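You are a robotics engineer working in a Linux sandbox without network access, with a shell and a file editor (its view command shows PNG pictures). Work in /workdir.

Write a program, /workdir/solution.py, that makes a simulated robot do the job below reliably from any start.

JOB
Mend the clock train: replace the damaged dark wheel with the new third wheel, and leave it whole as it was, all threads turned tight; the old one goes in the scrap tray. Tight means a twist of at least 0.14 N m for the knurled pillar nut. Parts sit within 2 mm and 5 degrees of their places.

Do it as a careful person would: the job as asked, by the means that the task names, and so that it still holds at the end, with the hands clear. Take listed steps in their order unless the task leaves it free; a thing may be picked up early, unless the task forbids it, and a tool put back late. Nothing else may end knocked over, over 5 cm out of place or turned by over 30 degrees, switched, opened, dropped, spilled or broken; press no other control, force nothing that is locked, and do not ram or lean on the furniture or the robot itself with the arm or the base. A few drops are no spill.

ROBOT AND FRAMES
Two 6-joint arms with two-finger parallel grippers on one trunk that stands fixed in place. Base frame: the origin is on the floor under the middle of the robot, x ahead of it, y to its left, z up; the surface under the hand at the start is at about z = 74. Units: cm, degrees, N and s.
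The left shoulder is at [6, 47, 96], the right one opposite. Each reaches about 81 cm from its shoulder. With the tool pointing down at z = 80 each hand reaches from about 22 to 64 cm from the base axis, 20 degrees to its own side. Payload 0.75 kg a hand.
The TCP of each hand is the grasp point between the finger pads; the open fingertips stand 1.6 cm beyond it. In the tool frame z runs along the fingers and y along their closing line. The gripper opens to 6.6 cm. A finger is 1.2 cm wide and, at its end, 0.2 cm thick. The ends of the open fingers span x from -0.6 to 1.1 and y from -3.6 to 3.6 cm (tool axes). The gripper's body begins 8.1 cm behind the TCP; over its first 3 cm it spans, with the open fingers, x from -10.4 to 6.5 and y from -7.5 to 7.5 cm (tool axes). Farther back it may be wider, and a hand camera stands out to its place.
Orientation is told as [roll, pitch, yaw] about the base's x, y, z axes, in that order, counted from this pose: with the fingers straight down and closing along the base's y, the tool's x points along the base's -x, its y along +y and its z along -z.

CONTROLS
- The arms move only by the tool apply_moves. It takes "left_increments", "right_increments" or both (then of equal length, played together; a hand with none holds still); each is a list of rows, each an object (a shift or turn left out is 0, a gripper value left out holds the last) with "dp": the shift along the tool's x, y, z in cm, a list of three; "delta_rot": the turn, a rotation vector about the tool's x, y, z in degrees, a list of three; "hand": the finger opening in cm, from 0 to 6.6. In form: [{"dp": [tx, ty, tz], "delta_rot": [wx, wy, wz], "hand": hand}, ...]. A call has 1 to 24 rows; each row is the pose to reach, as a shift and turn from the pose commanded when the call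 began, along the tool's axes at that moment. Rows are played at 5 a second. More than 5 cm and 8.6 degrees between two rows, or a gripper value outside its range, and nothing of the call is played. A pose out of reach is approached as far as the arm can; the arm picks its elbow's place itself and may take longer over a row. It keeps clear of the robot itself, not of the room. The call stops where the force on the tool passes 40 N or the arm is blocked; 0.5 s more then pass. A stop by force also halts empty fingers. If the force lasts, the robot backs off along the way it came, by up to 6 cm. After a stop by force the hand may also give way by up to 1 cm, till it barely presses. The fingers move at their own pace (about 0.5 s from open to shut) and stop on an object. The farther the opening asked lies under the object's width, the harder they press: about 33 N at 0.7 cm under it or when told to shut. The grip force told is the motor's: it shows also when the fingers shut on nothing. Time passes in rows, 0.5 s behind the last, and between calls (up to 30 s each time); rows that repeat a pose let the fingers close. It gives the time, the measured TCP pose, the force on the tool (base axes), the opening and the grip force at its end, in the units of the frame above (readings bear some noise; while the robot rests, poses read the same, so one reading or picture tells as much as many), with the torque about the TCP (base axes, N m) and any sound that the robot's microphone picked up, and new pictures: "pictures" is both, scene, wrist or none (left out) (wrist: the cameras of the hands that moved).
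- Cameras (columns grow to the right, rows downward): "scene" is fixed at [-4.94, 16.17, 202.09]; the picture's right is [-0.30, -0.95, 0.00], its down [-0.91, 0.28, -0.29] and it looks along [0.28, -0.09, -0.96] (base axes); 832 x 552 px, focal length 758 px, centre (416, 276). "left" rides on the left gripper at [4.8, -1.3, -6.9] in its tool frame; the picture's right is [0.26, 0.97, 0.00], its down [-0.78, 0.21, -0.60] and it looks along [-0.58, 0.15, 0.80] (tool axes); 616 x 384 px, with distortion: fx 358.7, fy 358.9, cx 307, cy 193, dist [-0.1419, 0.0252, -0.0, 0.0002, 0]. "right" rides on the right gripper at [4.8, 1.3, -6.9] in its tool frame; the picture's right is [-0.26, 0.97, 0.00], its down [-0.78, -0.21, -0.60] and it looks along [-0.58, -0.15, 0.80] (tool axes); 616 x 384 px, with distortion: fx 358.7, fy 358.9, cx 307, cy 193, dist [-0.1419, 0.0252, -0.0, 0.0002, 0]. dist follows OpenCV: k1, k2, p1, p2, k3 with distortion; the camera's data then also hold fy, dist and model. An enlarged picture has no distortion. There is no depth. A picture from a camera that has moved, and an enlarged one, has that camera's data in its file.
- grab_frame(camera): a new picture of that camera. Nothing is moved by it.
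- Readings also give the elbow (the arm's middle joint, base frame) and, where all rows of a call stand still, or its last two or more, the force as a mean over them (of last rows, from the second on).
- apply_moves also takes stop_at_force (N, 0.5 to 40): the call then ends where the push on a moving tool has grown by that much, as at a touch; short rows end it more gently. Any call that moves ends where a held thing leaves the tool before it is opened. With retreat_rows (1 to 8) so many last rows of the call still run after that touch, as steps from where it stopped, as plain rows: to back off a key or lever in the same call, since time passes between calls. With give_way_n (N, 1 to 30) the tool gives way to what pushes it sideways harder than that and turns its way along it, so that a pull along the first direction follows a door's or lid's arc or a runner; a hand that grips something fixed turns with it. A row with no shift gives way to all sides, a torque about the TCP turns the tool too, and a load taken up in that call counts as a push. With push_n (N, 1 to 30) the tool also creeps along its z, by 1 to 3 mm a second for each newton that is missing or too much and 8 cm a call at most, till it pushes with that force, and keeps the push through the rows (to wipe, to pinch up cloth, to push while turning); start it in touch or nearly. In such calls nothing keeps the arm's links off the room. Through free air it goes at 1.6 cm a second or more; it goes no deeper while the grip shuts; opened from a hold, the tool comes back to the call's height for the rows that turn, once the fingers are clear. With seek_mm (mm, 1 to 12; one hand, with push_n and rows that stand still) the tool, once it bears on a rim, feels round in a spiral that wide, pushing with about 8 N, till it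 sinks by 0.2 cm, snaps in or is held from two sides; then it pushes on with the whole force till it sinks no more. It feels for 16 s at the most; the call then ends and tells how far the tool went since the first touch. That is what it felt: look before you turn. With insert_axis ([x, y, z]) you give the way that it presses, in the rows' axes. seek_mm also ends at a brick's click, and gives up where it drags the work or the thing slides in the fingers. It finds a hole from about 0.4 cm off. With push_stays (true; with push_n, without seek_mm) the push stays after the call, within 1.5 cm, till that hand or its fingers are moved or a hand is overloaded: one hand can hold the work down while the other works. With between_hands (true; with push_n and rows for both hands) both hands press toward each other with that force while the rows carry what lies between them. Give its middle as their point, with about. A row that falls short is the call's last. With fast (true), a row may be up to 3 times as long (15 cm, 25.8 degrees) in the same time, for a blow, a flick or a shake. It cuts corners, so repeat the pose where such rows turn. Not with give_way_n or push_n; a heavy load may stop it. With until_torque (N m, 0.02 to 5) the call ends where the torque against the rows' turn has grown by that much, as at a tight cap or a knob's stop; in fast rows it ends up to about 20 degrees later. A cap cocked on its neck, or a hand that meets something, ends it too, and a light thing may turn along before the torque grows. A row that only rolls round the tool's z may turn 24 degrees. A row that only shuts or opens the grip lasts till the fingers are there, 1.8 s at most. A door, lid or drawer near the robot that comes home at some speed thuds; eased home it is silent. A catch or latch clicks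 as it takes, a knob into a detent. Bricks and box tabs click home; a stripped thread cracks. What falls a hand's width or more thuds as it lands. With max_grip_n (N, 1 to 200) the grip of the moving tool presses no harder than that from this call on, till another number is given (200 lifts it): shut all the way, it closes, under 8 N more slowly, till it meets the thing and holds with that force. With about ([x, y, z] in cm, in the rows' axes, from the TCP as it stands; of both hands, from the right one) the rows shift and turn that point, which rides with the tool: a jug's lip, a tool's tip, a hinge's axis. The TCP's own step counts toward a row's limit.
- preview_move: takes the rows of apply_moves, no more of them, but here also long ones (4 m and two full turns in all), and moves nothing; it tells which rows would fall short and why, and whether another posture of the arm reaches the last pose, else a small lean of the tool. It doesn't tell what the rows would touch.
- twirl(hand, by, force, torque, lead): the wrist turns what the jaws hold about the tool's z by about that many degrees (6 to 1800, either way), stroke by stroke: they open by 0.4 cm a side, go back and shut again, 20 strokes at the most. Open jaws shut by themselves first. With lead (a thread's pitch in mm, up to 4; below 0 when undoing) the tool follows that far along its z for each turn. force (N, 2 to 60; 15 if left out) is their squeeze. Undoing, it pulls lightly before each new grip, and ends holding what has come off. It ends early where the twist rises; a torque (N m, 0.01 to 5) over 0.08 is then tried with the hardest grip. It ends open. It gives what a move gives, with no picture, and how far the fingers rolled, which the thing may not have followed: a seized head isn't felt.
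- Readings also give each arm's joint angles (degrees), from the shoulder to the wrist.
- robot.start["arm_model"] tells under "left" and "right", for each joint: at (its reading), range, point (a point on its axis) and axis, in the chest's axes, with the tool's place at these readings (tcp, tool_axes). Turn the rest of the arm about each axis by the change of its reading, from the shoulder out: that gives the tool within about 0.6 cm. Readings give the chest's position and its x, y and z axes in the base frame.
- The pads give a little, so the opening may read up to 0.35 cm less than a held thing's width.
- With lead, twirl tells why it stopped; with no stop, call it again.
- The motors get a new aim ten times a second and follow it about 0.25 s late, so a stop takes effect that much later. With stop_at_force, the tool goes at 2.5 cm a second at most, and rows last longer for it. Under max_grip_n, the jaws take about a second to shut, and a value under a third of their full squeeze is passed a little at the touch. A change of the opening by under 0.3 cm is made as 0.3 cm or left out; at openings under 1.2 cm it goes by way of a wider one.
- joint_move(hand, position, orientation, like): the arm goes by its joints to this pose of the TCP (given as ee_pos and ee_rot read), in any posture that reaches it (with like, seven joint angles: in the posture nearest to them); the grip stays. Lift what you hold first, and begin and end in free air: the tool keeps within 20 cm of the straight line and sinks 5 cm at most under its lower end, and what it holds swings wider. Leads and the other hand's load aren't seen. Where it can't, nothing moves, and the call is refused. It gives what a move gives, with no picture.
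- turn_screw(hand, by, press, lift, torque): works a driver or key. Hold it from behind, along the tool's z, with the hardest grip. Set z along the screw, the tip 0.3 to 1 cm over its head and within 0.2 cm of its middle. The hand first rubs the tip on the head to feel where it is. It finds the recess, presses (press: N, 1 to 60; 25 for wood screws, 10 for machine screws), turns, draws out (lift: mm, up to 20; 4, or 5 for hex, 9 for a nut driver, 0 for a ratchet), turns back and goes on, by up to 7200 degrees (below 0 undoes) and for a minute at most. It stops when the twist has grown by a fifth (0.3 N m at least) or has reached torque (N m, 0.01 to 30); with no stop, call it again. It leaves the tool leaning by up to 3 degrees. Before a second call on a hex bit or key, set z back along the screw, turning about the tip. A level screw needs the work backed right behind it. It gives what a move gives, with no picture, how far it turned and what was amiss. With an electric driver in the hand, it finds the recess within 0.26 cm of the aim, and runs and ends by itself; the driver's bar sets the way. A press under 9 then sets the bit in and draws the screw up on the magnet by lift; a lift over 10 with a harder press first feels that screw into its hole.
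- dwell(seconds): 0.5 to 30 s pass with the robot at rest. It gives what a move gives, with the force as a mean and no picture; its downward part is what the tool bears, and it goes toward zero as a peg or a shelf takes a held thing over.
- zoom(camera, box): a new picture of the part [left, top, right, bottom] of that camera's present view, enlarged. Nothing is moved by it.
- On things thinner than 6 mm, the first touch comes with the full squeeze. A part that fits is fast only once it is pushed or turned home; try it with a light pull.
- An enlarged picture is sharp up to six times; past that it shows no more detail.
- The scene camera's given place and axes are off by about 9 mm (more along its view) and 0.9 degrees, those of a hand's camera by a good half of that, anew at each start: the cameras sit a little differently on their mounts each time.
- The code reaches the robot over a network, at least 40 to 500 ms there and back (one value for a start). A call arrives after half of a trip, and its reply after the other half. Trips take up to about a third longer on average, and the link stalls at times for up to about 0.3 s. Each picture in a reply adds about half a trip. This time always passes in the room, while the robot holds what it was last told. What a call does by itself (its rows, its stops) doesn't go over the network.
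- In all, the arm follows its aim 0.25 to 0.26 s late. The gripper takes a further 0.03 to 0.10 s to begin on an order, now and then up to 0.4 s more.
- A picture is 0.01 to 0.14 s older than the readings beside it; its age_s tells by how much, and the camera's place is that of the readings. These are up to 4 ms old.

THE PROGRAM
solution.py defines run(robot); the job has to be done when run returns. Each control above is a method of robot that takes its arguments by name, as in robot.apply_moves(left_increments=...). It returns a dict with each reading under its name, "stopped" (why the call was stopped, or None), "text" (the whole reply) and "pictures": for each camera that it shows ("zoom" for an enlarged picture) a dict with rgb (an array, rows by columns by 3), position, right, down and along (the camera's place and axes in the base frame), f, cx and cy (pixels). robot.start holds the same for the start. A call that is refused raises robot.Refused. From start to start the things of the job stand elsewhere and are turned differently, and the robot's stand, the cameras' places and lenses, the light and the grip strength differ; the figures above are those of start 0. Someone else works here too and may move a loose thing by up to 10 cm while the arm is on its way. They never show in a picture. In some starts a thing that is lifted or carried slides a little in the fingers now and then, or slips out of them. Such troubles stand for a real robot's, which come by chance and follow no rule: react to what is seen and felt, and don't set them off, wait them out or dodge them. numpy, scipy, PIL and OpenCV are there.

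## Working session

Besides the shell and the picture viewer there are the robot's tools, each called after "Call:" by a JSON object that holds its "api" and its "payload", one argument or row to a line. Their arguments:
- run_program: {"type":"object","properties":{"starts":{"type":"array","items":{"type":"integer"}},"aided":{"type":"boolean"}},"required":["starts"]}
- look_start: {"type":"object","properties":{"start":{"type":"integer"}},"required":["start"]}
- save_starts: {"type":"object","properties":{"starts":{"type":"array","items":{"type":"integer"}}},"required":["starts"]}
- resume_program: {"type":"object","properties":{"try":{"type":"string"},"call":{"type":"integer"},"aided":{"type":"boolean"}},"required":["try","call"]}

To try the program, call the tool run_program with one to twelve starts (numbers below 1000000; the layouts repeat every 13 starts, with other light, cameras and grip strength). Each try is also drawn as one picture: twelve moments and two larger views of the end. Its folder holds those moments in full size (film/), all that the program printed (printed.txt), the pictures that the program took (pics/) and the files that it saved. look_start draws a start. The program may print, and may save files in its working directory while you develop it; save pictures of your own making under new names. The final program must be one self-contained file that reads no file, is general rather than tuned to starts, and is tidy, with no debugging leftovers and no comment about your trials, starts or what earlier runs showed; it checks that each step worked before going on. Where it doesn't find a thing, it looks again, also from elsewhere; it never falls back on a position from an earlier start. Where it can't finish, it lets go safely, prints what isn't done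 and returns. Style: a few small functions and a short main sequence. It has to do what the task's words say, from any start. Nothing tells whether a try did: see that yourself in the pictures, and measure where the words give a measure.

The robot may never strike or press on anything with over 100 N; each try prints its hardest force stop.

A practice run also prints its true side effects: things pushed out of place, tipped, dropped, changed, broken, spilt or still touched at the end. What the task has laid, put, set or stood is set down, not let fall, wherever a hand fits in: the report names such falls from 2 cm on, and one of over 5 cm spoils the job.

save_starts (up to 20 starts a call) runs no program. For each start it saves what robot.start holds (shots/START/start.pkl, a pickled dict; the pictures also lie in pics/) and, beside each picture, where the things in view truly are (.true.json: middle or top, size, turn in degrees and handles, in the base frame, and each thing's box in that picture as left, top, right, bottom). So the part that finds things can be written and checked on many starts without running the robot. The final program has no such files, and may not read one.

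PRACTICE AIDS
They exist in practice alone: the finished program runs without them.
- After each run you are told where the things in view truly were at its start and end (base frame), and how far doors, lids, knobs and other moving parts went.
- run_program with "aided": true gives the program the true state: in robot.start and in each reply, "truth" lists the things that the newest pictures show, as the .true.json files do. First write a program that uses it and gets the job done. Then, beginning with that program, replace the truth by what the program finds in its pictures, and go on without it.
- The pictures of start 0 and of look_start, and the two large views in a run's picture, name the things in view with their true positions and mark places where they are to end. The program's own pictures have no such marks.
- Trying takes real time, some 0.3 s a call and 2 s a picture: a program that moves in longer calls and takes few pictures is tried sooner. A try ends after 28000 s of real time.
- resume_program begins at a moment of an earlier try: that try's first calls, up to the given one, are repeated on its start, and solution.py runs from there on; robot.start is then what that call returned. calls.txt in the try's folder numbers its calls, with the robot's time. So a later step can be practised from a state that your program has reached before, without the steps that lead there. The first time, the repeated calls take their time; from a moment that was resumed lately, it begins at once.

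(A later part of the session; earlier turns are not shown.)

Call:
{"api": "run_program", "payload": {
  "starts": [112,113,114,115,116,117,118,119,120,121,122,123],
  "aided": true
}}

```text
start 112: the program ran to its end; ended at 1064 s after 524 calls; force stops 0; side effects: ct worn was dropped, not set down; picture: runs/044_start112/film.png
truly, at the start (base frame, cm): spring barrel middle [50.7, -10.8, 78.9], turned -135.0 degrees; centre wheel middle [48.1, -13.5, 78.9], turned -135.0 degrees; third wheel middle [32.9, -16.9, 75.7], turned -64.0 degrees; escape wheel middle [43.8, -17.7, 78.9], turned -135.0 degrees; train bridge middle [47.7, -13.8, 81.8], turned -135.0 degrees; knurled pillar nut middle [53.9, -7.6, 82.7], turned -135.0 degrees; knurled pillar nut middle [41.6, -19.9, 82.7], turned -135.0 degrees; damaged dark wheel middle [45.8, -15.7, 78.9], turned -135.0 degrees; scrap top [31.1, -26.2, 74.4], turned -135.0 degrees; scrap tray middle [31.1, -26.2, 75.2], turned -135.0 degrees; leaflet middle [59.1, -30.3, 87.3], turned -133.0 degrees; wheel block middle [59.4, 1.4, 75.0], turned -135.0 degrees; sweep hand middle [66.5, 23.3, 76.1], turned -135.0 degrees
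truly, at the end (base frame, cm): spring barrel middle [50.7, -10.8, 78.9], turned -135.0 degrees; centre wheel middle [48.1, -13.5, 78.9], turned -135.0 degrees; third wheel middle [32.9, -16.9, 75.7], turned -64.0 degrees; escape wheel middle [28.9, -11.1, 75.2], turned 95.0 degrees; train bridge middle [39.1, -2.3, 74.2], turned -149.0 degrees; knurled pillar nut middle [46.9, 6.7, 74.7], turned 149.0 degrees; knurled pillar nut middle [36.3, -8.4, 74.7], turned -47.0 degrees; damaged dark wheel middle [45.6, -16.0, 78.9], turned -135.0 degrees; scrap top [31.1, -26.2, 74.4], turned -135.0 degrees; leaflet middle [59.1, -30.3, 87.3], turned -133.0 degrees; scrap tray middle [31.1, -26.2, 75.2], turned -135.0 degrees; sweep hand middle [66.5, 23.3, 76.1], turned -135.0 degrees
Trying again: the first pillar nut slipped out of the fingers.
 Trying again: the escape wheel slipped out of the fingers.
 Trying again: the escape wheel is nowhere to be seen.
 Trying again: the escape wheel is nowhere to be seen.
 Trying again: the damaged wheel slipped out of the fingers.
 Trying again: the damaged wheel is nowhere to be seen.
 Trying again: the damaged wheel lies out of reach.
 Stopped the damaged wheel lies out of reach

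start 113: the program ran to its end; ended at 550 s after 302 calls; force stops 0; side effects: ct worn was dropped, not set down; picture: runs/044_start113/film.png
truly, at the start (base frame, cm): spring barrel middle [50.7, -10.8, 78.9], turned -135.0 degrees; centre wheel middle [48.1, -13.5, 78.9], turned -135.0 degrees; third wheel middle [38.3, -9.0, 75.7], turned -97.0 degrees; escape wheel middle [43.8, -17.7, 78.9], turned -135.0 degrees; train bridge middle [47.7, -13.8, 81.8], turned -135.0 degrees; knurled pillar nut middle [53.9, -7.6, 82.7], turned -135.0 degrees; knurled pillar nut middle [41.6, -19.9, 82.7], turned -135.0 degrees; damaged dark wheel middle [45.8, -15.7, 78.9], turned -135.0 degrees; scrap top [36.3, -27.9, 74.4], turned 133.0 degrees; scrap tray middle [36.3, -27.9, 75.2], turned 133.0 degrees; wheel block middle [59.4, 1.4, 75.0], turned -135.0 degrees; leaflet middle [73.2, -24.6, 87.3], turned -150.0 degrees
truly, at the end (base frame, cm): spring barrel middle [50.7, -10.8, 78.9], turned -135.0 degrees; centre wheel middle [48.1, -13.5, 78.9], turned -135.0 degrees; third wheel middle [38.3, -9.0, 75.7], turned -97.0 degrees; escape wheel middle [32.6, -13.9, 75.2], turned -152.0 degrees; train bridge middle [29.6, -9.3, 74.2], turned -135.0 degrees; knurled pillar nut middle [46.1, 3.0, 74.7], turned -78.0 degrees; knurled pillar nut middle [29.5, -18.2, 74.7], turned -44.0 degrees; damaged dark wheel middle [50.7, -20.0, 76.1], turned 88.0 degrees; scrap top [36.3, -27.9, 74.4], turned 133.0 degrees; scrap tray middle [36.3, -27.9, 75.2], turned 133.0 degrees; sweep hand middle [66.5, 23.3, 76.1], turned -135.0 degrees
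Trying again: the escape wheel slipped out of the fingers.
 Trying again: the damaged wheel slipped out of the fingers.
 Trying again: the damaged wheel lies out of reach.
 Trying again: the damaged wheel lies out of reach.
 Stopped the damaged wheel lies out of reach

start 114: the program ran to its end; ended at 616 s after 308 calls; force stops 0; side effects: none; picture: runs/044_start114/film.png
truly, at the start (base frame, cm): spring barrel middle [54.2, -7.3, 78.9], turned -135.0 degrees; centre wheel middle [51.6, -9.9, 78.9], turned -135.0 degrees; third wheel middle [51.5, 0.7, 75.8], turned 143.0 degrees; escape wheel middle [47.3, -14.2, 78.9], turned -135.0 degrees; train bridge middle [51.3, -10.3, 81.8], turned -135.0 degrees; knurled pillar nut middle [57.4, -4.1, 82.7], turned -135.0 degrees; knurled pillar nut middle [45.1, -16.4, 82.7], turned -135.0 degrees; damaged dark wheel middle [49.3, -12.2, 78.9], turned -135.0 degrees; scrap top [34.6, -22.6, 74.4], turned -135.0 degrees; scrap tray middle [34.6, -22.6, 75.2], turned -135.0 degrees; leaflet middle [70.8, -20.6, 87.3], turned -127.0 degrees
truly, at the end (base frame, cm): spring barrel middle [54.2, -7.3, 78.9], turned -135.0 degrees; centre wheel middle [51.6, -9.9, 78.9], turned -135.0 degrees; third wheel middle [51.5, 0.7, 75.8], turned 143.0 degrees; escape wheel middle [45.8, -3.9, 76.1], turned -24.0 degrees; train bridge middle [32.6, -8.9, 74.2], turned -135.0 degrees; knurled pillar nut middle [44.1, 0.3, 74.7], turned -111.0 degrees; knurled pillar nut middle [41.9, -32.7, 74.7], turned -79.0 degrees; damaged dark wheel middle [49.3, -12.2, 78.9], turned -137.0 degrees; scrap top [34.6, -22.6, 74.4], turned -135.0 degrees; scrap tray middle [34.6, -22.6, 75.2], turned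 -135.0 degrees
Trying again: the escape wheel slipped out of the fingers.
 Trying again: the escape wheel could not be picked up.
 Trying again: the escape wheel could not be picked up.
 Stopped the escape wheel could not be picked up

start 115: the program ran to its end; ended at 321 s after 148 calls; force stops 0; side effects: none; picture: runs/044_start115/film.png
truly, at the start (base frame, cm): spring barrel middle [38.5, 8.2, 78.9], turned -90.0 degrees; centre wheel middle [38.5, 4.5, 78.9], turned -90.0 degrees; third wheel middle [43.9, 7.3, 76.9], turned 176.0 degrees; escape wheel middle [38.5, -1.6, 78.9], turned -90.0 degrees; train bridge middle [38.5, 4.0, 81.8], turned -90.0 degrees; knurled pillar nut middle [38.5, 12.7, 82.7], turned -90.0 degrees; knurled pillar nut middle [38.5, -4.7, 82.7], turned -90.0 degrees; damaged dark wheel middle [38.5, 1.2, 78.9], turned -90.0 degrees; scrap top [35.5, -16.5, 74.4], turned -90.0 degrees; wheel block middle [36.0, 23.0, 75.0], turned -90.0 degrees; scrap tray middle [35.5, -16.5, 75.2], turned -90.0 degrees; leaflet middle [62.0, 15.7, 87.3], turned -85.0 degrees; sweep hand middle [25.5, 43.5, 76.1], turned -90.0 degrees
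truly, at the end (base frame, cm): spring barrel middle [38.5, 8.2, 78.9], turned -90.0 degrees; centre wheel middle [38.5, 4.5, 78.9], turned -90.0 degrees; third wheel middle [43.9, 7.3, 76.9], turned 176.0 degrees; escape wheel middle [44.1, -8.9, 75.2], turned -8.0 degrees; train bridge middle [26.8, 3.8, 74.2], turned -90.0 degrees; knurled pillar nut middle [25.4, 27.8, 74.7], turned 31.0 degrees; knurled pillar nut middle [48.0, -15.7, 74.7], turned -30.0 degrees; damaged dark wheel middle [38.9, 1.5, 78.9], turned -62.0 degrees; scrap top [35.5, -16.5, 74.4], turned -90.0 degrees; glazed clock bezel middle [42.0, 54.5, 74.7], turned -90.0 degrees; long clock hand middle [25.9, 49.0, 76.0], turned -90.0 degrees; hour stud middle [27.9, 59.8, 76.1], turned -90.0 degrees; sweep hand middle [25.5, 43.5, 76.1], turned -90.0 degrees; short clock hand middle [25.0, 54.5, 76.0], turned -90.0 degrees; hands board middle [25.7, 53.0, 75.0], turned -90.0 degrees; hour stud middle [23.5, 59.8, 76.1], turned -90.0 degrees
Trying again: the escape wheel slipped out of the fingers.
 Trying again: the escape wheel lies out of reach.
 Trying again: the escape wheel lies out of reach.
 Stopped the escape wheel lies out of reach

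start 116: the program ran to its end; ended at 1128 s after 546 calls; force stops 0; side effects: none; picture: runs/044_start116/film.png
truly, at the start (base frame, cm): spring barrel middle [38.5, 8.2, 78.9], turned -90.0 degrees; centre wheel middle [38.5, 4.5, 78.9], turned -90.0 degrees; third wheel middle [48.9, 17.0, 75.7], turned 48.0 degrees; escape wheel middle [38.5, -1.6, 78.9], turned -90.0 degrees; train bridge middle [38.5, 4.0, 81.8], turned -90.0 degrees; knurled pillar nut middle [38.5, 12.7, 82.7], turned -90.0 degrees; knurled pillar nut middle [38.5, -4.7, 82.7], turned -90.0 degrees; damaged dark wheel middle [38.5, 1.2, 78.9], turned -90.0 degrees; scrap top [35.5, -16.5, 74.4], turned -90.0 degrees; wheel block middle [36.0, 23.0, 75.0], turned -90.0 degrees; scrap tray middle [35.5, -16.5, 75.2], turned -90.0 degrees; sweep hand middle [25.5, 43.5, 76.1], turned -90.0 degrees; leaflet middle [65.9, 5.2, 87.3], turned -97.0 degrees
truly, at the end (base frame, cm): spring barrel middle [38.5, 8.2, 78.9], turned -90.0 degrees; centre wheel middle [38.5, 4.5, 78.9], turned -90.0 degrees; third wheel middle [38.5, 1.2, 78.9], turned 8.0 degrees; escape wheel middle [28.4, 0.1, 75.4], turned -132.0 degrees; train bridge middle [27.6, 2.7, 74.2], turned -90.0 degrees; knurled pillar nut middle [48.3, 25.3, 74.7], turned -3.0 degrees; knurled pillar nut middle [46.9, -11.9, 74.7], turned -33.0 degrees; damaged dark wheel middle [35.8, -16.4, 76.1], turned -47.0 degrees; scrap top [35.5, -16.5, 74.4], turned -90.0 degrees; glazed clock bezel middle [42.0, 54.5, 74.7], turned -90.0 degrees; long clock hand middle [25.9, 49.0, 76.0], turned -90.0 degrees; sweep hand middle [25.5, 43.5, 76.1], turned -90.0 degrees; short clock hand middle [25.0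, 54.5, 76.0], turned -90.0 degrees; hands board middle [25.7, 53.0, 75.0], turned -90.0 degrees; wheel block middle [36.0, 23.0, 75.0], turned -90.0 degrees; wooden clock case middle [42.9, 73.5, 75.1], turned -90.0 degrees
Trying again: the escape wheel slipped out of the fingers.
 Trying again: the damaged wheel slipped out of the fingers.
 Trying again: a place is out of the right arm's reach.
 Trying again: the escape wheel slipped out of the fingers.
 Trying again: the escape wheel lies out of reach.
 Trying again: the escape wheel lies out of reach.
 Stopped the escape wheel lies out of reach

start 117: the program ran to its end; ended at 649 s after 338 calls; force stops 0; side effects: none; picture: runs/044_start117/film.png
truly, at the start (base frame, cm): spring barrel middle [38.5, 8.2, 78.9], turned -90.0 degrees; centre wheel middle [38.5, 4.5, 78.9], turned -90.0 degrees; third wheel middle [30.8, 17.0, 75.7], turned 88.0 degrees; escape wheel middle [38.5, -1.6, 78.9], turned -90.0 degrees; train bridge middle [38.5, 4.0, 81.8], turned -90.0 degrees; knurled pillar nut middle [38.5, 12.7, 82.7], turned -90.0 degrees; knurled pillar nut middle [38.5, -4.7, 82.7], turned -90.0 degrees; damaged dark wheel middle [38.5, 1.3, 78.9], turned -90.0 degrees; scrap top [35.5, -16.5, 74.4], turned -90.0 degrees; scrap tray middle [35.5, -16.5, 75.2], turned -90.0 degrees; wheel block middle [36.0, 23.0, 75.0], turned -90.0 degrees; leaflet middle [60.8, 6.8, 87.3], turned -101.0 degrees; sweep hand middle [25.5, 43.5, 76.1], turned -90.0 degrees; long clock hand middle [25.8, 49.0, 76.0], turned -90.0 degrees
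truly, at the end (base frame, cm): spring barrel middle [38.5, 8.2, 78.9], turned -90.0 degrees; centre wheel middle [38.5, 4.5, 78.9], turned -90.0 degrees; third wheel middle [30.8, 17.0, 75.7], turned 88.0 degrees; escape wheel middle [38.5, -1.6, 78.9], turned -99.0 degrees; train bridge middle [27.5, 2.5, 74.2], turned -90.0 degrees; knurled pillar nut middle [25.6, 28.3, 74.7], turned -1.0 degrees; knurled pillar nut middle [25.8, -12.5, 74.7], turned -61.0 degrees; damaged dark wheel middle [38.5, 1.3, 78.9], turned -90.0 degrees; scrap top [35.5, -16.5, 74.4], turned -90.0 degrees; glazed clock bezel middle [42.0, 54.5, 74.7], turned -90.0 degrees; long clock hand middle [25.8, 49.0, 76.0], turned -90.0 degrees; sweep hand middle [25.5, 43.5, 76.1], turned -90.0 degrees; short clock hand middle [24.9, 54.5, 76.0], turned -90.0 degrees; hands board middle [25.7, 53.0, 75.0], turned -90.0 degrees; wheel block middle [36.0, 23.0, 75.0], turned -90.0 degrees; wooden clock case middle [42.8, 73.5, 75.1], turned -90.0 degrees
Trying again: the escape wheel slipped out of the fingers.
 Trying again: the escape wheel lies out of reach.
 Trying again: the escape wheel is nowhere to be seen.
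 Stopped the escape wheel is nowhere to be seen

start 118: the program ran to its end; ended at 574 s after 253 calls; force stops 0; side effects: none; picture: runs/044_start118/film.png
truly, at the start (base frame, cm): spring barrel middle [38.5, 8.2, 78.9], turned -90.0 degrees; centre wheel middle [38.5, 4.5, 78.9], turned -90.0 degrees; third wheel middle [46.3, -2.5, 75.8], turned 167.0 degrees; escape wheel middle [38.5, -1.6, 78.9], turned -90.0 degrees; train bridge middle [38.5, 4.0, 81.8], turned -90.0 degrees; knurled pillar nut middle [38.5, 12.7, 82.7], turned -90.0 degrees; knurled pillar nut middle [38.5, -4.7, 82.7], turned -90.0 degrees; damaged dark wheel middle [38.5, 1.3, 78.9], turned -90.0 degrees; scrap top [35.5, -16.5, 74.4], turned -90.0 degrees; scrap tray middle [35.5, -16.5, 75.2], turned -90.0 degrees; wheel block middle [36.0, 23.0, 75.0], turned -90.0 degrees; leaflet middle [68.1, 7.6, 87.3], turned -86.0 degrees; sweep hand middle [25.5, 43.5, 76.1], turned -90.0 degrees
truly, at the end (base frame, cm): spring barrel middle [38.5, 8.2, 78.9], turned -90.0 degrees; centre wheel middle [38.5, 4.5, 78.9], turned -90.0 degrees; third wheel middle [46.3, -2.5, 75.8], turned 167.0 degrees; escape wheel middle [38.9, -2.3, 79.0], turned -96.0 degrees; train bridge middle [28.2, 2.3, 74.2], turned -90.0 degrees; knurled pillar nut middle [49.0, 20.4, 74.7], turned -7.0 degrees; knurled pillar nut middle [48.0, -12.4, 74.7], turned -25.0 degrees; damaged dark wheel middle [38.5, 1.3, 78.9], turned -90.0 degrees; scrap top [35.5, -16.5, 74.4], turned -90.0 degrees; glazed clock bezel middle [42.0, 54.5, 74.7], turned -90.0 degrees; long clock hand middle [25.8, 49.0, 76.0], turned -90.0 degrees; sweep hand middle [25.5, 43.5, 76.1], turned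 -90.0 degrees; hands board middle [25.7, 53.0, 75.0], turned -90.0 degrees; wheel block middle [36.0, 23.0, 75.0], turned -90.0 degrees; leaflet middle [66.3, 73.5, 87.3], turned -90.0 degrees
Trying again: the escape wheel slipped out of the fingers.
 Trying again: the escape wheel lies out of reach.
 Trying again: the escape wheel lies out of reach.
 Stopped the escape wheel lies out of reach

start 119: the program ran to its end; ended at 435 s after 196 calls; force stops 0; side effects: none; picture: runs/044_start119/film.png
truly, at the start (base frame, cm): spring barrel middle [54.2, -7.3, 78.9], turned -135.0 degrees; centre wheel middle [51.6, -9.9, 78.9], turned -135.0 degrees; third wheel middle [50.6, 18.2, 75.7], turned 56.0 degrees; escape wheel middle [47.3, -14.2, 78.9], turned -135.0 degrees; train bridge middle [51.3, -10.3, 81.8], turned -135.0 degrees; knurled pillar nut middle [57.4, -4.1, 82.7], turned -135.0 degrees; knurled pillar nut middle [45.1, -16.4, 82.7], turned -135.0 degrees; damaged dark wheel middle [49.3, -12.2, 78.9], turned -135.0 degrees; scrap top [34.6, -22.6, 74.4], turned -135.0 degrees; scrap tray middle [34.6, -22.6, 75.2], turned -135.0 degrees; wheel block middle [55.7, 10.5, 75.0], turned -129.0 degrees; leaflet middle [72.5, -24.0, 87.3], turned -151.0 degrees
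truly, at the end (base frame, cm): spring barrel middle [54.2, -7.3, 78.9], turned -135.0 degrees; centre wheel middle [51.7, -9.8, 78.9], turned -135.0 degrees; third wheel middle [50.6, 18.2, 75.7], turned 56.0 degrees; escape wheel middle [56.1, -20.9, 75.2], turned 175.0 degrees; train bridge middle [39.9, -4.2, 74.2], turned -150.0 degrees; knurled pillar nut middle [46.8, 6.5, 74.7], turned -119.0 degrees; knurled pillar nut middle [27.8, -12.1, 74.7], turned -56.0 degrees; damaged dark wheel middle [49.7, -12.0, 78.9], turned -133.0 degrees; scrap top [34.6, -22.6, 74.4], turned -135.0 degrees; scrap tray middle [34.6, -22.6, 75.2], turned -135.0 degrees
Trying again: the escape wheel slipped out of the fingers.
 Trying again: the escape wheel lies out of reach.
 Trying again: the escape wheel lies out of reach.
 Stopped the escape wheel lies out of reach

start 120: the program ran to its end; ended at 707 s after 363 calls; force stops 0; side effects: none; picture: runs/044_start120/film.png
truly, at the start (base frame, cm): spring barrel middle [54.2, -7.3, 78.9], turned -135.0 degrees; centre wheel middle [51.6, -9.9, 78.9], turned -135.0 degrees; third wheel middle [49.4, 7.2, 75.7], turned -51.0 degrees; escape wheel middle [47.3, -14.2, 78.9], turned -135.0 degrees; train bridge middle [51.3, -10.3, 81.8], turned -135.0 degrees; knurled pillar nut middle [57.4, -4.1, 82.7], turned -135.0 degrees; knurled pillar nut middle [45.1, -16.4, 82.7], turned -135.0 degrees; damaged dark wheel middle [49.3, -12.2, 78.9], turned -135.0 degrees; scrap top [34.6, -22.6, 74.4], turned -135.0 degrees; scrap tray middle [34.6, -22.6, 75.2], turned -135.0 degrees; wheel block middle [62.9, 4.9, 75.0], turned -135.0 degrees; leaflet middle [69.8, -27.8, 87.3], turned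 -116.0 degrees
truly, at the end (base frame, cm): spring barrel middle [54.2, -7.3, 78.9], turned -135.0 degrees; centre wheel middle [51.6, -9.9, 78.9], turned -136.0 degrees; third wheel middle [49.4, 7.2, 75.7], turned -51.0 degrees; escape wheel middle [39.4, -35.6, 75.2], turned -82.0 degrees; train bridge middle [38.8, -5.2, 74.2], turned -150.0 degrees; knurled pillar nut middle [38.9, 1.0, 74.7], turned -103.0 degrees; knurled pillar nut middle [46.2, -29.1, 74.7], turned -95.0 degrees; damaged dark wheel middle [49.3, -12.2, 78.9], turned -135.0 degrees; scrap top [34.6, -22.6, 74.4], turned -135.0 degrees; leaflet middle [69.8, -27.8, 87.3], turned -116.0 degrees; scrap tray middle [34.6, -22.6, 75.2], turned -135.0 degrees
Trying again: the escape wheel slipped out of the fingers.
 Trying again: the damaged wheel slipped out of the fingers.
 Trying again: the damaged wheel lies out of reach.
 Trying again: the damaged wheel lies out of reach.
 Stopped the damaged wheel lies out of reach

start 121: the program ran to its end; ended at 654 s after 304 calls; force stops 0; side effects: none; picture: runs/044_start121/film.png
truly, at the start (base frame, cm): spring barrel middle [38.5, 8.2, 78.9], turned -90.0 degrees; centre wheel middle [38.5, 4.5, 78.9], turned -90.0 degrees; third wheel middle [28.4, 9.8, 75.7], turned 100.0 degrees; escape wheel middle [38.5, -1.6, 78.9], turned -90.0 degrees; train bridge middle [38.5, 4.0, 81.8], turned -90.0 degrees; knurled pillar nut middle [38.5, 12.7, 82.7], turned -90.0 degrees; knurled pillar nut middle [38.5, -4.7, 82.7], turned -90.0 degrees; damaged dark wheel middle [38.5, 1.2, 78.9], turned -90.0 degrees; scrap top [42.8, -13.3, 74.4], turned -91.0 degrees; wheel block middle [36.0, 23.0, 75.0], turned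 -90.0 degrees; scrap tray middle [42.8, -13.3, 75.2], turned -91.0 degrees; sweep hand middle [25.5, 43.5, 76.1], turned -90.0 degrees; leaflet middle [66.9, 10.4, 87.3], turned -98.0 degrees
truly, at the end (base frame, cm): spring barrel middle [38.5, 8.2, 78.9], turned -90.0 degrees; centre wheel middle [38.5, 4.5, 78.9], turned -90.0 degrees; third wheel middle [28.4, 9.8, 75.7], turned 100.0 degrees; escape wheel middle [38.5, -1.6, 78.9], turned -90.0 degrees; train bridge middle [27.3, -4.7, 74.2], turned -105.0 degrees; knurled pillar nut middle [48.7, 20.3, 74.7], turned -18.0 degrees; knurled pillar nut middle [30.1, -16.6, 74.7], turned -19.0 degrees; damaged dark wheel middle [38.5, 1.2, 78.9], turned -90.0 degrees; scrap top [42.8, -13.3, 74.4], turned -91.0 degrees; glazed clock bezel middle [42.0, 54.5, 74.7], turned -90.0 degrees; long clock hand middle [25.9, 49.0, 76.0], turned -90.0 degrees; sweep hand middle [25.5, 43.5, 76.1], turned -90.0 degrees; hour stud middle [27.9, 59.8, 76.1], turned -90.0 degrees; short clock hand middle [25.0, 54.5, 76.0], turned -90.0 degrees; hands board middle [25.7, 53.0, 75.0], turned -90.0 degrees; hour stud middle [23.5, 59.8, 76.1], turned -90.0 degrees
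Trying again: the escape wheel slipped out of the fingers.
 Trying again: the escape wheel lies out of reach.
 Trying again: the escape wheel is nowhere to be seen.
 Stopped the escape wheel lies out of reach

start 122: the program ran to its end; ended at 746 s after 364 calls; force stops 0; side effects: none; picture: runs/044_start122/film.png
truly, at the start (base frame, cm): spring barrel middle [38.5, -1.8, 78.9], turned -90.0 degrees; centre wheel middle [38.5, -5.5, 78.9], turned -90.0 degrees; third wheel middle [33.7, 23.4, 75.7], turned 78.0 degrees; escape wheel middle [38.5, -11.6, 78.9], turned -90.0 degrees; train bridge middle [38.5, -6.0, 81.8], turned -90.0 degrees; knurled pillar nut middle [38.5, 2.7, 82.7], turned -90.0 degrees; knurled pillar nut middle [38.5, -14.7, 82.7], turned -90.0 degrees; damaged dark wheel middle [38.5, -8.8, 78.9], turned -90.0 degrees; scrap top [35.5, -26.5, 74.4], turned -90.0 degrees; scrap tray middle [35.5, -26.5, 75.2], turned -90.0 degrees; wheel block middle [36.0, 13.0, 75.0], turned -90.0 degrees; sweep hand middle [25.5, 33.5, 76.1], turned -90.0 degrees; leaflet middle [65.5, -8.2, 87.3], turned -99.0 degrees; long clock hand middle [25.9, 39.0, 76.0], turned -90.0 degrees
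truly, at the end (base frame, cm): spring barrel middle [38.5, -1.8, 78.9], turned -90.0 degrees; centre wheel middle [38.5, -5.5, 78.9], turned -90.0 degrees; third wheel middle [33.7, 23.4, 75.7], turned 78.0 degrees; escape wheel middle [41.6, -14.0, 76.7], turned 85.0 degrees; train bridge middle [27.9, -2.2, 74.2], turned -91.0 degrees; knurled pillar nut middle [48.8, 12.6, 74.7], turned -6.0 degrees; knurled pillar nut middle [27.8, -15.7, 74.7], turned -31.0 degrees; damaged dark wheel middle [39.1, -8.9, 78.9], turned -89.0 degrees; scrap top [35.5, -26.5, 74.4], turned -90.0 degrees; glazed clock bezel middle [42.0, 44.5, 74.7], turned -90.0 degrees; hour stud middle [27.9, 49.8, 76.1], turned -90.0 degrees; wooden clock case middle [42.9, 63.5, 75.1], turned -90.0 degrees; short clock hand middle [25.0, 44.5, 76.0], turned -90.0 degrees; hour stud middle [23.5, 49.8, 76.1], turned -90.0 degrees; leaflet middle [66.4, 63.5, 87.3], turned -90.0 degrees; long clock hand middle [25.9, 39.0, 76.0], turned -90.0 degrees
Trying again: the escape wheel slipped out of the fingers.
 Trying again: the escape wheel is nowhere to be seen.
 Trying again: the escape wheel is nowhere to be seen.
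 Stopped the escape wheel is nowhere to be seen

start 123: the program ran to its end; ended at 777 s after 372 calls; force stops 0; side effects: none; picture: runs/044_start123/film.png
truly, at the start (base frame, cm): spring barrel middle [38.5, 8.2, 78.9], turned -90.0 degrees; centre wheel middle [38.5, 4.5, 78.9], turned -90.0 degrees; third wheel middle [47.5, 6.8, 75.7], turned -34.0 degrees; escape wheel middle [38.5, -1.6, 78.9], turned -90.0 degrees; train bridge middle [38.5, 4.0, 81.8], turned -90.0 degrees; knurled pillar nut middle [38.5, 12.7, 82.7], turned -90.0 degrees; knurled pillar nut middle [38.5, -4.7, 82.7], turned -90.0 degrees; damaged dark wheel middle [38.5, 1.2, 78.9], turned -90.0 degrees; scrap top [35.5, -16.5, 74.4], turned -90.0 degrees; wheel block middle [36.0, 23.0, 75.0], turned -90.0 degrees; scrap tray middle [35.5, -16.5, 75.2], turned -90.0 degrees; sweep hand middle [25.5, 43.5, 76.1], turned -90.0 degrees; leaflet middle [67.4, 8.0, 87.3], turned -86.0 degrees; glazed clock bezel middle [42.0, 54.5, 74.7], turned -90.0 degrees; hands board middle [25.7, 53.0, 75.0], turned -90.0 degrees
truly, at the end (base frame, cm): spring barrel middle [38.5, 8.2, 78.9], turned -90.0 degrees; centre wheel middle [38.5, 4.5, 78.9], turned -90.0 degrees; third wheel middle [47.5, 6.8, 75.7], turned -34.0 degrees; escape wheel middle [38.5, -1.6, 78.9], turned -90.0 degrees; train bridge middle [26.9, 2.8, 74.2], turned -90.0 degrees; knurled pillar nut middle [26.0, 28.4, 74.7], turned 0.0 degrees; knurled pillar nut middle [48.1, -13.0, 74.7], turned -32.0 degrees; damaged dark wheel middle [38.5, 1.2, 78.9], turned -88.0 degrees; scrap top [35.5, -16.5, 74.4], turned -90.0 degrees; glazed clock bezel middle [42.0, 54.5, 74.7], turned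 -90.0 degrees; long clock hand middle [25.9, 49.0, 76.0], turned -90.0 degrees; sweep hand middle [25.5, 43.5, 76.1], turned -90.0 degrees; hands board middle [25.7, 53.0, 75.0], turned -90.0 degrees; wooden clock case middle [42.9, 73.5, 75.1], turned -90.0 degrees; leaflet middle [66.4, 73.5, 87.3], turned -90.0 degrees; wheel block middle [36.0, 23.0, 75.0], turned -90.0 degrees
Trying again: the escape wheel slipped out of the fingers.
 Trying again: the escape wheel is nowhere to be seen.
 Trying again: the escape wheel is nowhere to be seen.
 Stopped the escape wheel is nowhere to be seen
```

```bash
cd /workdir && for d in runs/044_start*; do echo "# ${d#runs/044_}"; grep -E "^DROP|^   wheels|^   found|LODGED|STRAIGHTEN|^Trying" $d/log.txt | sed 's/Trying again: the/T:/; s/array//g; s/  */ /g; s/ base .*//; s/ wheel//; s/LODGED \[\([0-9]*\),[^]]*\]/LODGED k\1/' | grep -v slipped | cut -c1-125 | head -13; done
```

```text
# start112
DROP first pillar nut from natural truth [([-12.5, -12.4, 0.7], 0), ([8.6, -0.0, 8.7], 0)]
s [('thi', 60)]
 found False [-12.39 -12.41 0.7 ] tilt 0
DROP escape from [ 5.32 0.01 13.68] truth [([7.0, -2.2, 3.4], 70)]
s [('thi', 60), ('esc', 70), ('dam', 11)]
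 LODGED k47 escape (([ 39.65, -17.59, 77.53]), 'tilt 77') [(([ 39.48, -17.43, 77.4 ]), 70)]
 found False [ 7. -1.96 3.53] tilt 77
T: escape is nowhere to be seen.
DROP escape from natural truth [([7.0, -2.2, 3.4], 71)]
s [('thi', 60), ('esc', 71), ('dam', 11)]
 LODGED k97 escape (([ 50.32, -18.07, 82.02]), 'tilt 101') [(([ 39.48, -17.43, 77.4 ]), 71)]
 found False [-0.23 5.9 8.02] tilt 101
T: escape is nowhere to be seen.
# start113
DROP escape from [5.32 0.1 8.96] truth [([5.5, -3.5, 2.8], 84)]
s [('thi', 60), ('esc', 84)]
 LODGED k44 escape (([ 40.33, -14.46, 76.85]), 'tilt 88') [(([ 40.34, -14.39, 76.8 ]), 84)]
 found False [ 5.57 -3.49 2.85] tilt 88
DROP damaged from [ 4.07 0.32 19.69] truth [([2.3, 6.5, 2.1], 78)]
s [('thi', 60), ('esc', 71), ('dam', 78)]
 found False [2.04 6.82 2. ] tilt 70
T: damaged lies out of reach.
DROP damaged from natural truth [([2.3, 6.5, 2.1], 78)]
s [('thi', 60), ('esc', 71), ('dam', 78)]
 found False [2.04 6.83 1.99] tilt 70
T: damaged lies out of reach.
DROP damaged from natural truth [([2.3, 6.5, 2.1], 78)]
# start114
DROP escape from [ 5.39 -0.07 11.24] truth [([-0.6, -8.4, 2.1], 129)]
s [('thi', 59), ('esc', 129)]
 found False [-0.57 -8.45 1.53] tilt 83
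T: escape could not be picked up.
DROP escape from natural truth [([-0.6, -8.4, 2.1], 129)]
s [('thi', 59), ('esc', 129)]
 found False [-0.57 -8.45 1.53] tilt 83
T: escape could not be picked up.
DROP escape from natural truth [([-0.6, -8.4, 2.1], 129)]
s [('thi', 59), ('esc', 129)]
 found False [-0.57 -8.45 1.53] tilt 83
# start115
DROP escape from [ 5.67 0.48 15.08] truth [([12.9, 5.6, 1.2], 70)]
s [('thi', 28), ('esc', 70), ('dam', 10)]
 found False [12.96 5.55 1.32] tilt 73
T: escape lies out of reach.
DROP escape from natural truth [([12.9, 5.6, 1.2], 70)]
s [('thi', 28), ('esc', 70), ('dam', 10)]
 found False [12.96 5.55 1.32] tilt 73
T: escape lies out of reach.
DROP escape from natural truth [([12.9, 5.6, 1.2], 70)]
s [('thi', 28), ('esc', 70), ('dam', 10)]
 found False [12.96 5.55 1.31] tilt 73
# start116
DROP escape from [ 3.46 -0.3 14.53] truth [([3.5, 7.0, 1.7], 87)]
s [('thi', 60), ('esc', 87)]
 found False [3.63 7.29 1.48] tilt 80
DROP damaged from [ 2.67 0.2 13.34] truth [([2.8, 2.6, 3.9], 58)]
s [('thi', 60), ('esc', 71), ('dam', 58)]
 LODGED k53 damaged (([40.81, 0.33, 77.94]), 'tilt 60') [(([40.85, 0.34, 77.9 ]), 58)]
 found False [2.81 2.55 3.94] tilt 60
Trying again: a place is out of the right arm's reach.
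DROP damaged from natural truth [([2.8, 2.6, 3.9], 58)]
s [('thi', 60), ('esc', 71), ('dam', 58)]
 LODGED k82 damaged (([40.82, 0.35, 77.96]), 'tilt 59') [(([40.85, 0.34, 77.9 ]), 58)]
 found False [2.79 2.57 3.96] tilt 59
DROP escape from [5.48 0.03 6.18] truth [([3.9, -10.1, 1.4], 76)]
# start117
DROP escape from [ 5.68 0.12 10.78] truth [([5.6, 0.0, 4.9], 0)]
s [('thi', 60)]
 LODGED k45 escape (([49.2 , -5.99, 76.63]), 'tilt 112') [(([39.78, -2.37, 78.9 ]), 0)]
 found False [9.24 9.41 2.63] tilt 112
T: escape lies out of reach.
DROP escape from natural truth [([5.6, 0.0, 4.9], 0)]
s [('thi', 60)]
 LODGED k73 escape (([49.25, -5.46, 76.74]), 'tilt 75') [(([39.78, -2.37, 78.9 ]), 0)]
 found False [8.71 9.46 2.74] tilt 75
T: escape is nowhere to be seen.
DROP escape from natural truth [([5.6, 0.0, 4.9], 0)]
s [('thi', 60)]
 LODGED k127 escape (([49.33, -6.66, 76.3 ]), 'tilt 60') [(([39.78, -2.37, 78.9 ]), 0)]
# start118
DROP escape from [ 3.93 0.68 13.96] truth [([6.3, 0.4, 5.0], 16)]
s [('thi', 59), ('esc', 16)]
 LODGED k45 escape (([45.2 , -2.75, 75.46]), 'tilt 60') [(([37.72, -2.57, 79. ]), 16)]
 found False [6.44 7.89 1.46] tilt 60
T: escape lies out of reach.
DROP escape from natural truth [([6.3, 0.4, 5.0], 16)]
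s [('thi', 59), ('esc', 16)]
 LODGED k73 escape (([45.39, -2.5 , 74.99]), 'tilt 64') [(([37.72, -2.57, 79. ]), 16)]
 found False [6.19 8.07 0.99] tilt 64
T: escape lies out of reach.
DROP escape from natural truth [([6.3, 0.4, 5.0], 16)]
s [('thi', 59), ('esc', 16)]
 LODGED k101 escape (([45.12, -2.72, 75.61]), 'tilt 59') [(([37.72, -2.57, 79. ]), 16)]
# start119
DROP escape from [ 6.7 -1.91 13.87] truth [([4.1, 10.9, 1.2], 70)]
s [('cen', 3), ('thi', 60), ('esc', 70), ('dam', 9)]
 found False [ 3.95 10.88 1.3 ] tilt 72
T: escape lies out of reach.
DROP escape from natural truth [([4.1, 10.9, 1.2], 70)]
s [('cen', 3), ('thi', 60), ('esc', 70), ('dam', 9)]
 found False [ 3.94 10.88 1.3 ] tilt 72
T: escape lies out of reach.
DROP escape from natural truth [([4.1, 10.9, 1.2], 70)]
s [('cen', 3), ('thi', 60), ('esc', 70), ('dam', 9)]
 found False [ 3.94 10.88 1.3 ] tilt 72
# start120
DROP escape from [ 5.48 0.15 13.7 ] truth [([6.5, 1.3, 3.4], 70)]
s [('thi', 60), ('esc', 70)]
 LODGED k44 escape (([ 47.9 , -17.56, 77.22]), 'tilt 75') [(([ 47.88, -17.65, 77.4 ]), 70)]
 found False [6.43 1.22 3.22] tilt 75
 STRAIGHTEN damaged 10.4 [('cen', 3), ('thi', 60), ('esc', 70), ('dam', 9)] t 477.3
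DROP damaged from [ 2.65 0.24 10.19] truth [([2.8, -0.1, 4.9], 0)]
s [('thi', 60), ('esc', 70)]
 LODGED k75 damaged (([ 52.42, -12.28, 78.75]), 'tilt 91') [(([ 49.6 , -14.06, 78.9 ]), 0)]
 found False [-0.5 0.64 4.75] tilt 91
T: damaged lies out of reach.
DROP damaged from natural truth [([2.8, -0.1, 4.9], 0)]
s [('thi', 60), ('esc', 70)]
 LODGED k99 damaged (([ 52.38, -12.31, 78.84]), 'tilt 91') [(([ 49.6 , -14.06, 78.9 ]), 0)]
# start121
DROP escape from [ 5.62 -0.05 8.7 ] truth [([5.6, 0.0, 4.9], 0)]
s [('thi', 60)]
 LODGED k45 escape (([ 36.11, -11.9 , 75.48]), 'tilt 86') [(([38.2 , -0.73, 78.9 ]), 0)]
 found False [16.73 -2.25 1.48] tilt 86
T: escape lies out of reach.
DROP escape from natural truth [([5.6, 0.0, 4.9], 0)]
s [('thi', 60)]
 LODGED k79 escape (([38.01, -0.72, 82.08]), 'tilt 82') [(([38.2 , -0.73, 78.9 ]), 0)]
 found False [ 5.59 -0.18 8.08] tilt 82
T: escape is nowhere to be seen.
DROP escape from natural truth [([5.6, 0.0, 4.9], 0)]
s [('thi', 60)]
 LODGED k131 escape (([38.07, -0.94, 81.98]), 'tilt 96') [(([38.2 , -0.73, 78.9 ]), 0)]
# start122
DROP escape from [ 5.41 0.07 13.68] truth [([7.8, 3.1, 2.8], 84)]
s [('thi', 60), ('esc', 84), ('dam', 12)]
 LODGED k45 escape (([ 42.17, -14.05, 76.92]), 'tilt 87') [(([ 42.26, -14.07, 76.8 ]), 84)]
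 found False [7.78 3.01 2.92] tilt 87
T: escape is nowhere to be seen.
DROP escape from natural truth [([7.8, 3.1, 2.7], 85)]
s [('thi', 60), ('esc', 85), ('dam', 12)]
 LODGED k97 escape (([ 42.17, -14.06, 76.86]), 'tilt 87') [(([ 42.26, -14.07, 76.7 ]), 85)]
 found False [7.79 3.01 2.86] tilt 87
T: escape is nowhere to be seen.
DROP escape from natural truth [([7.8, 3.1, 2.7], 85)]
s [('thi', 60), ('esc', 85), ('dam', 12)]
 LODGED k149 escape (([ 42.15, -14.11, 76.8 ]), 'tilt 86') [(([ 42.26, -14.07, 76.7 ]), 85)]
# start123
DROP escape from [5.67 0.21 8.74] truth [([5.6, -0.0, 4.9], 0)]
s [('thi', 60)]
 LODGED k46 escape (([38.53, -4.55, 82.01]), 'tilt 96') [(([38.66, -4.38, 78.9 ]), 0)]
 found False [ 5.78 -0.12 8.01] tilt 96
T: escape is nowhere to be seen.
DROP escape from natural truth [([5.6, -0.0, 4.9], 0)]
s [('thi', 60)]
 LODGED k100 escape (([38.51, -4.56, 82.03]), 'tilt 97') [(([38.66, -4.38, 78.9 ]), 0)]
 found False [ 5.78 -0.15 8.03] tilt 97
T: escape is nowhere to be seen.
DROP escape from natural truth [([5.6, -0.0, 4.9], 0)]
s [('thi', 60)]
 LODGED k154 escape (([38.52, -4.56, 82.04]), 'tilt 98') [(([38.66, -4.38, 78.9 ]), 0)]
```

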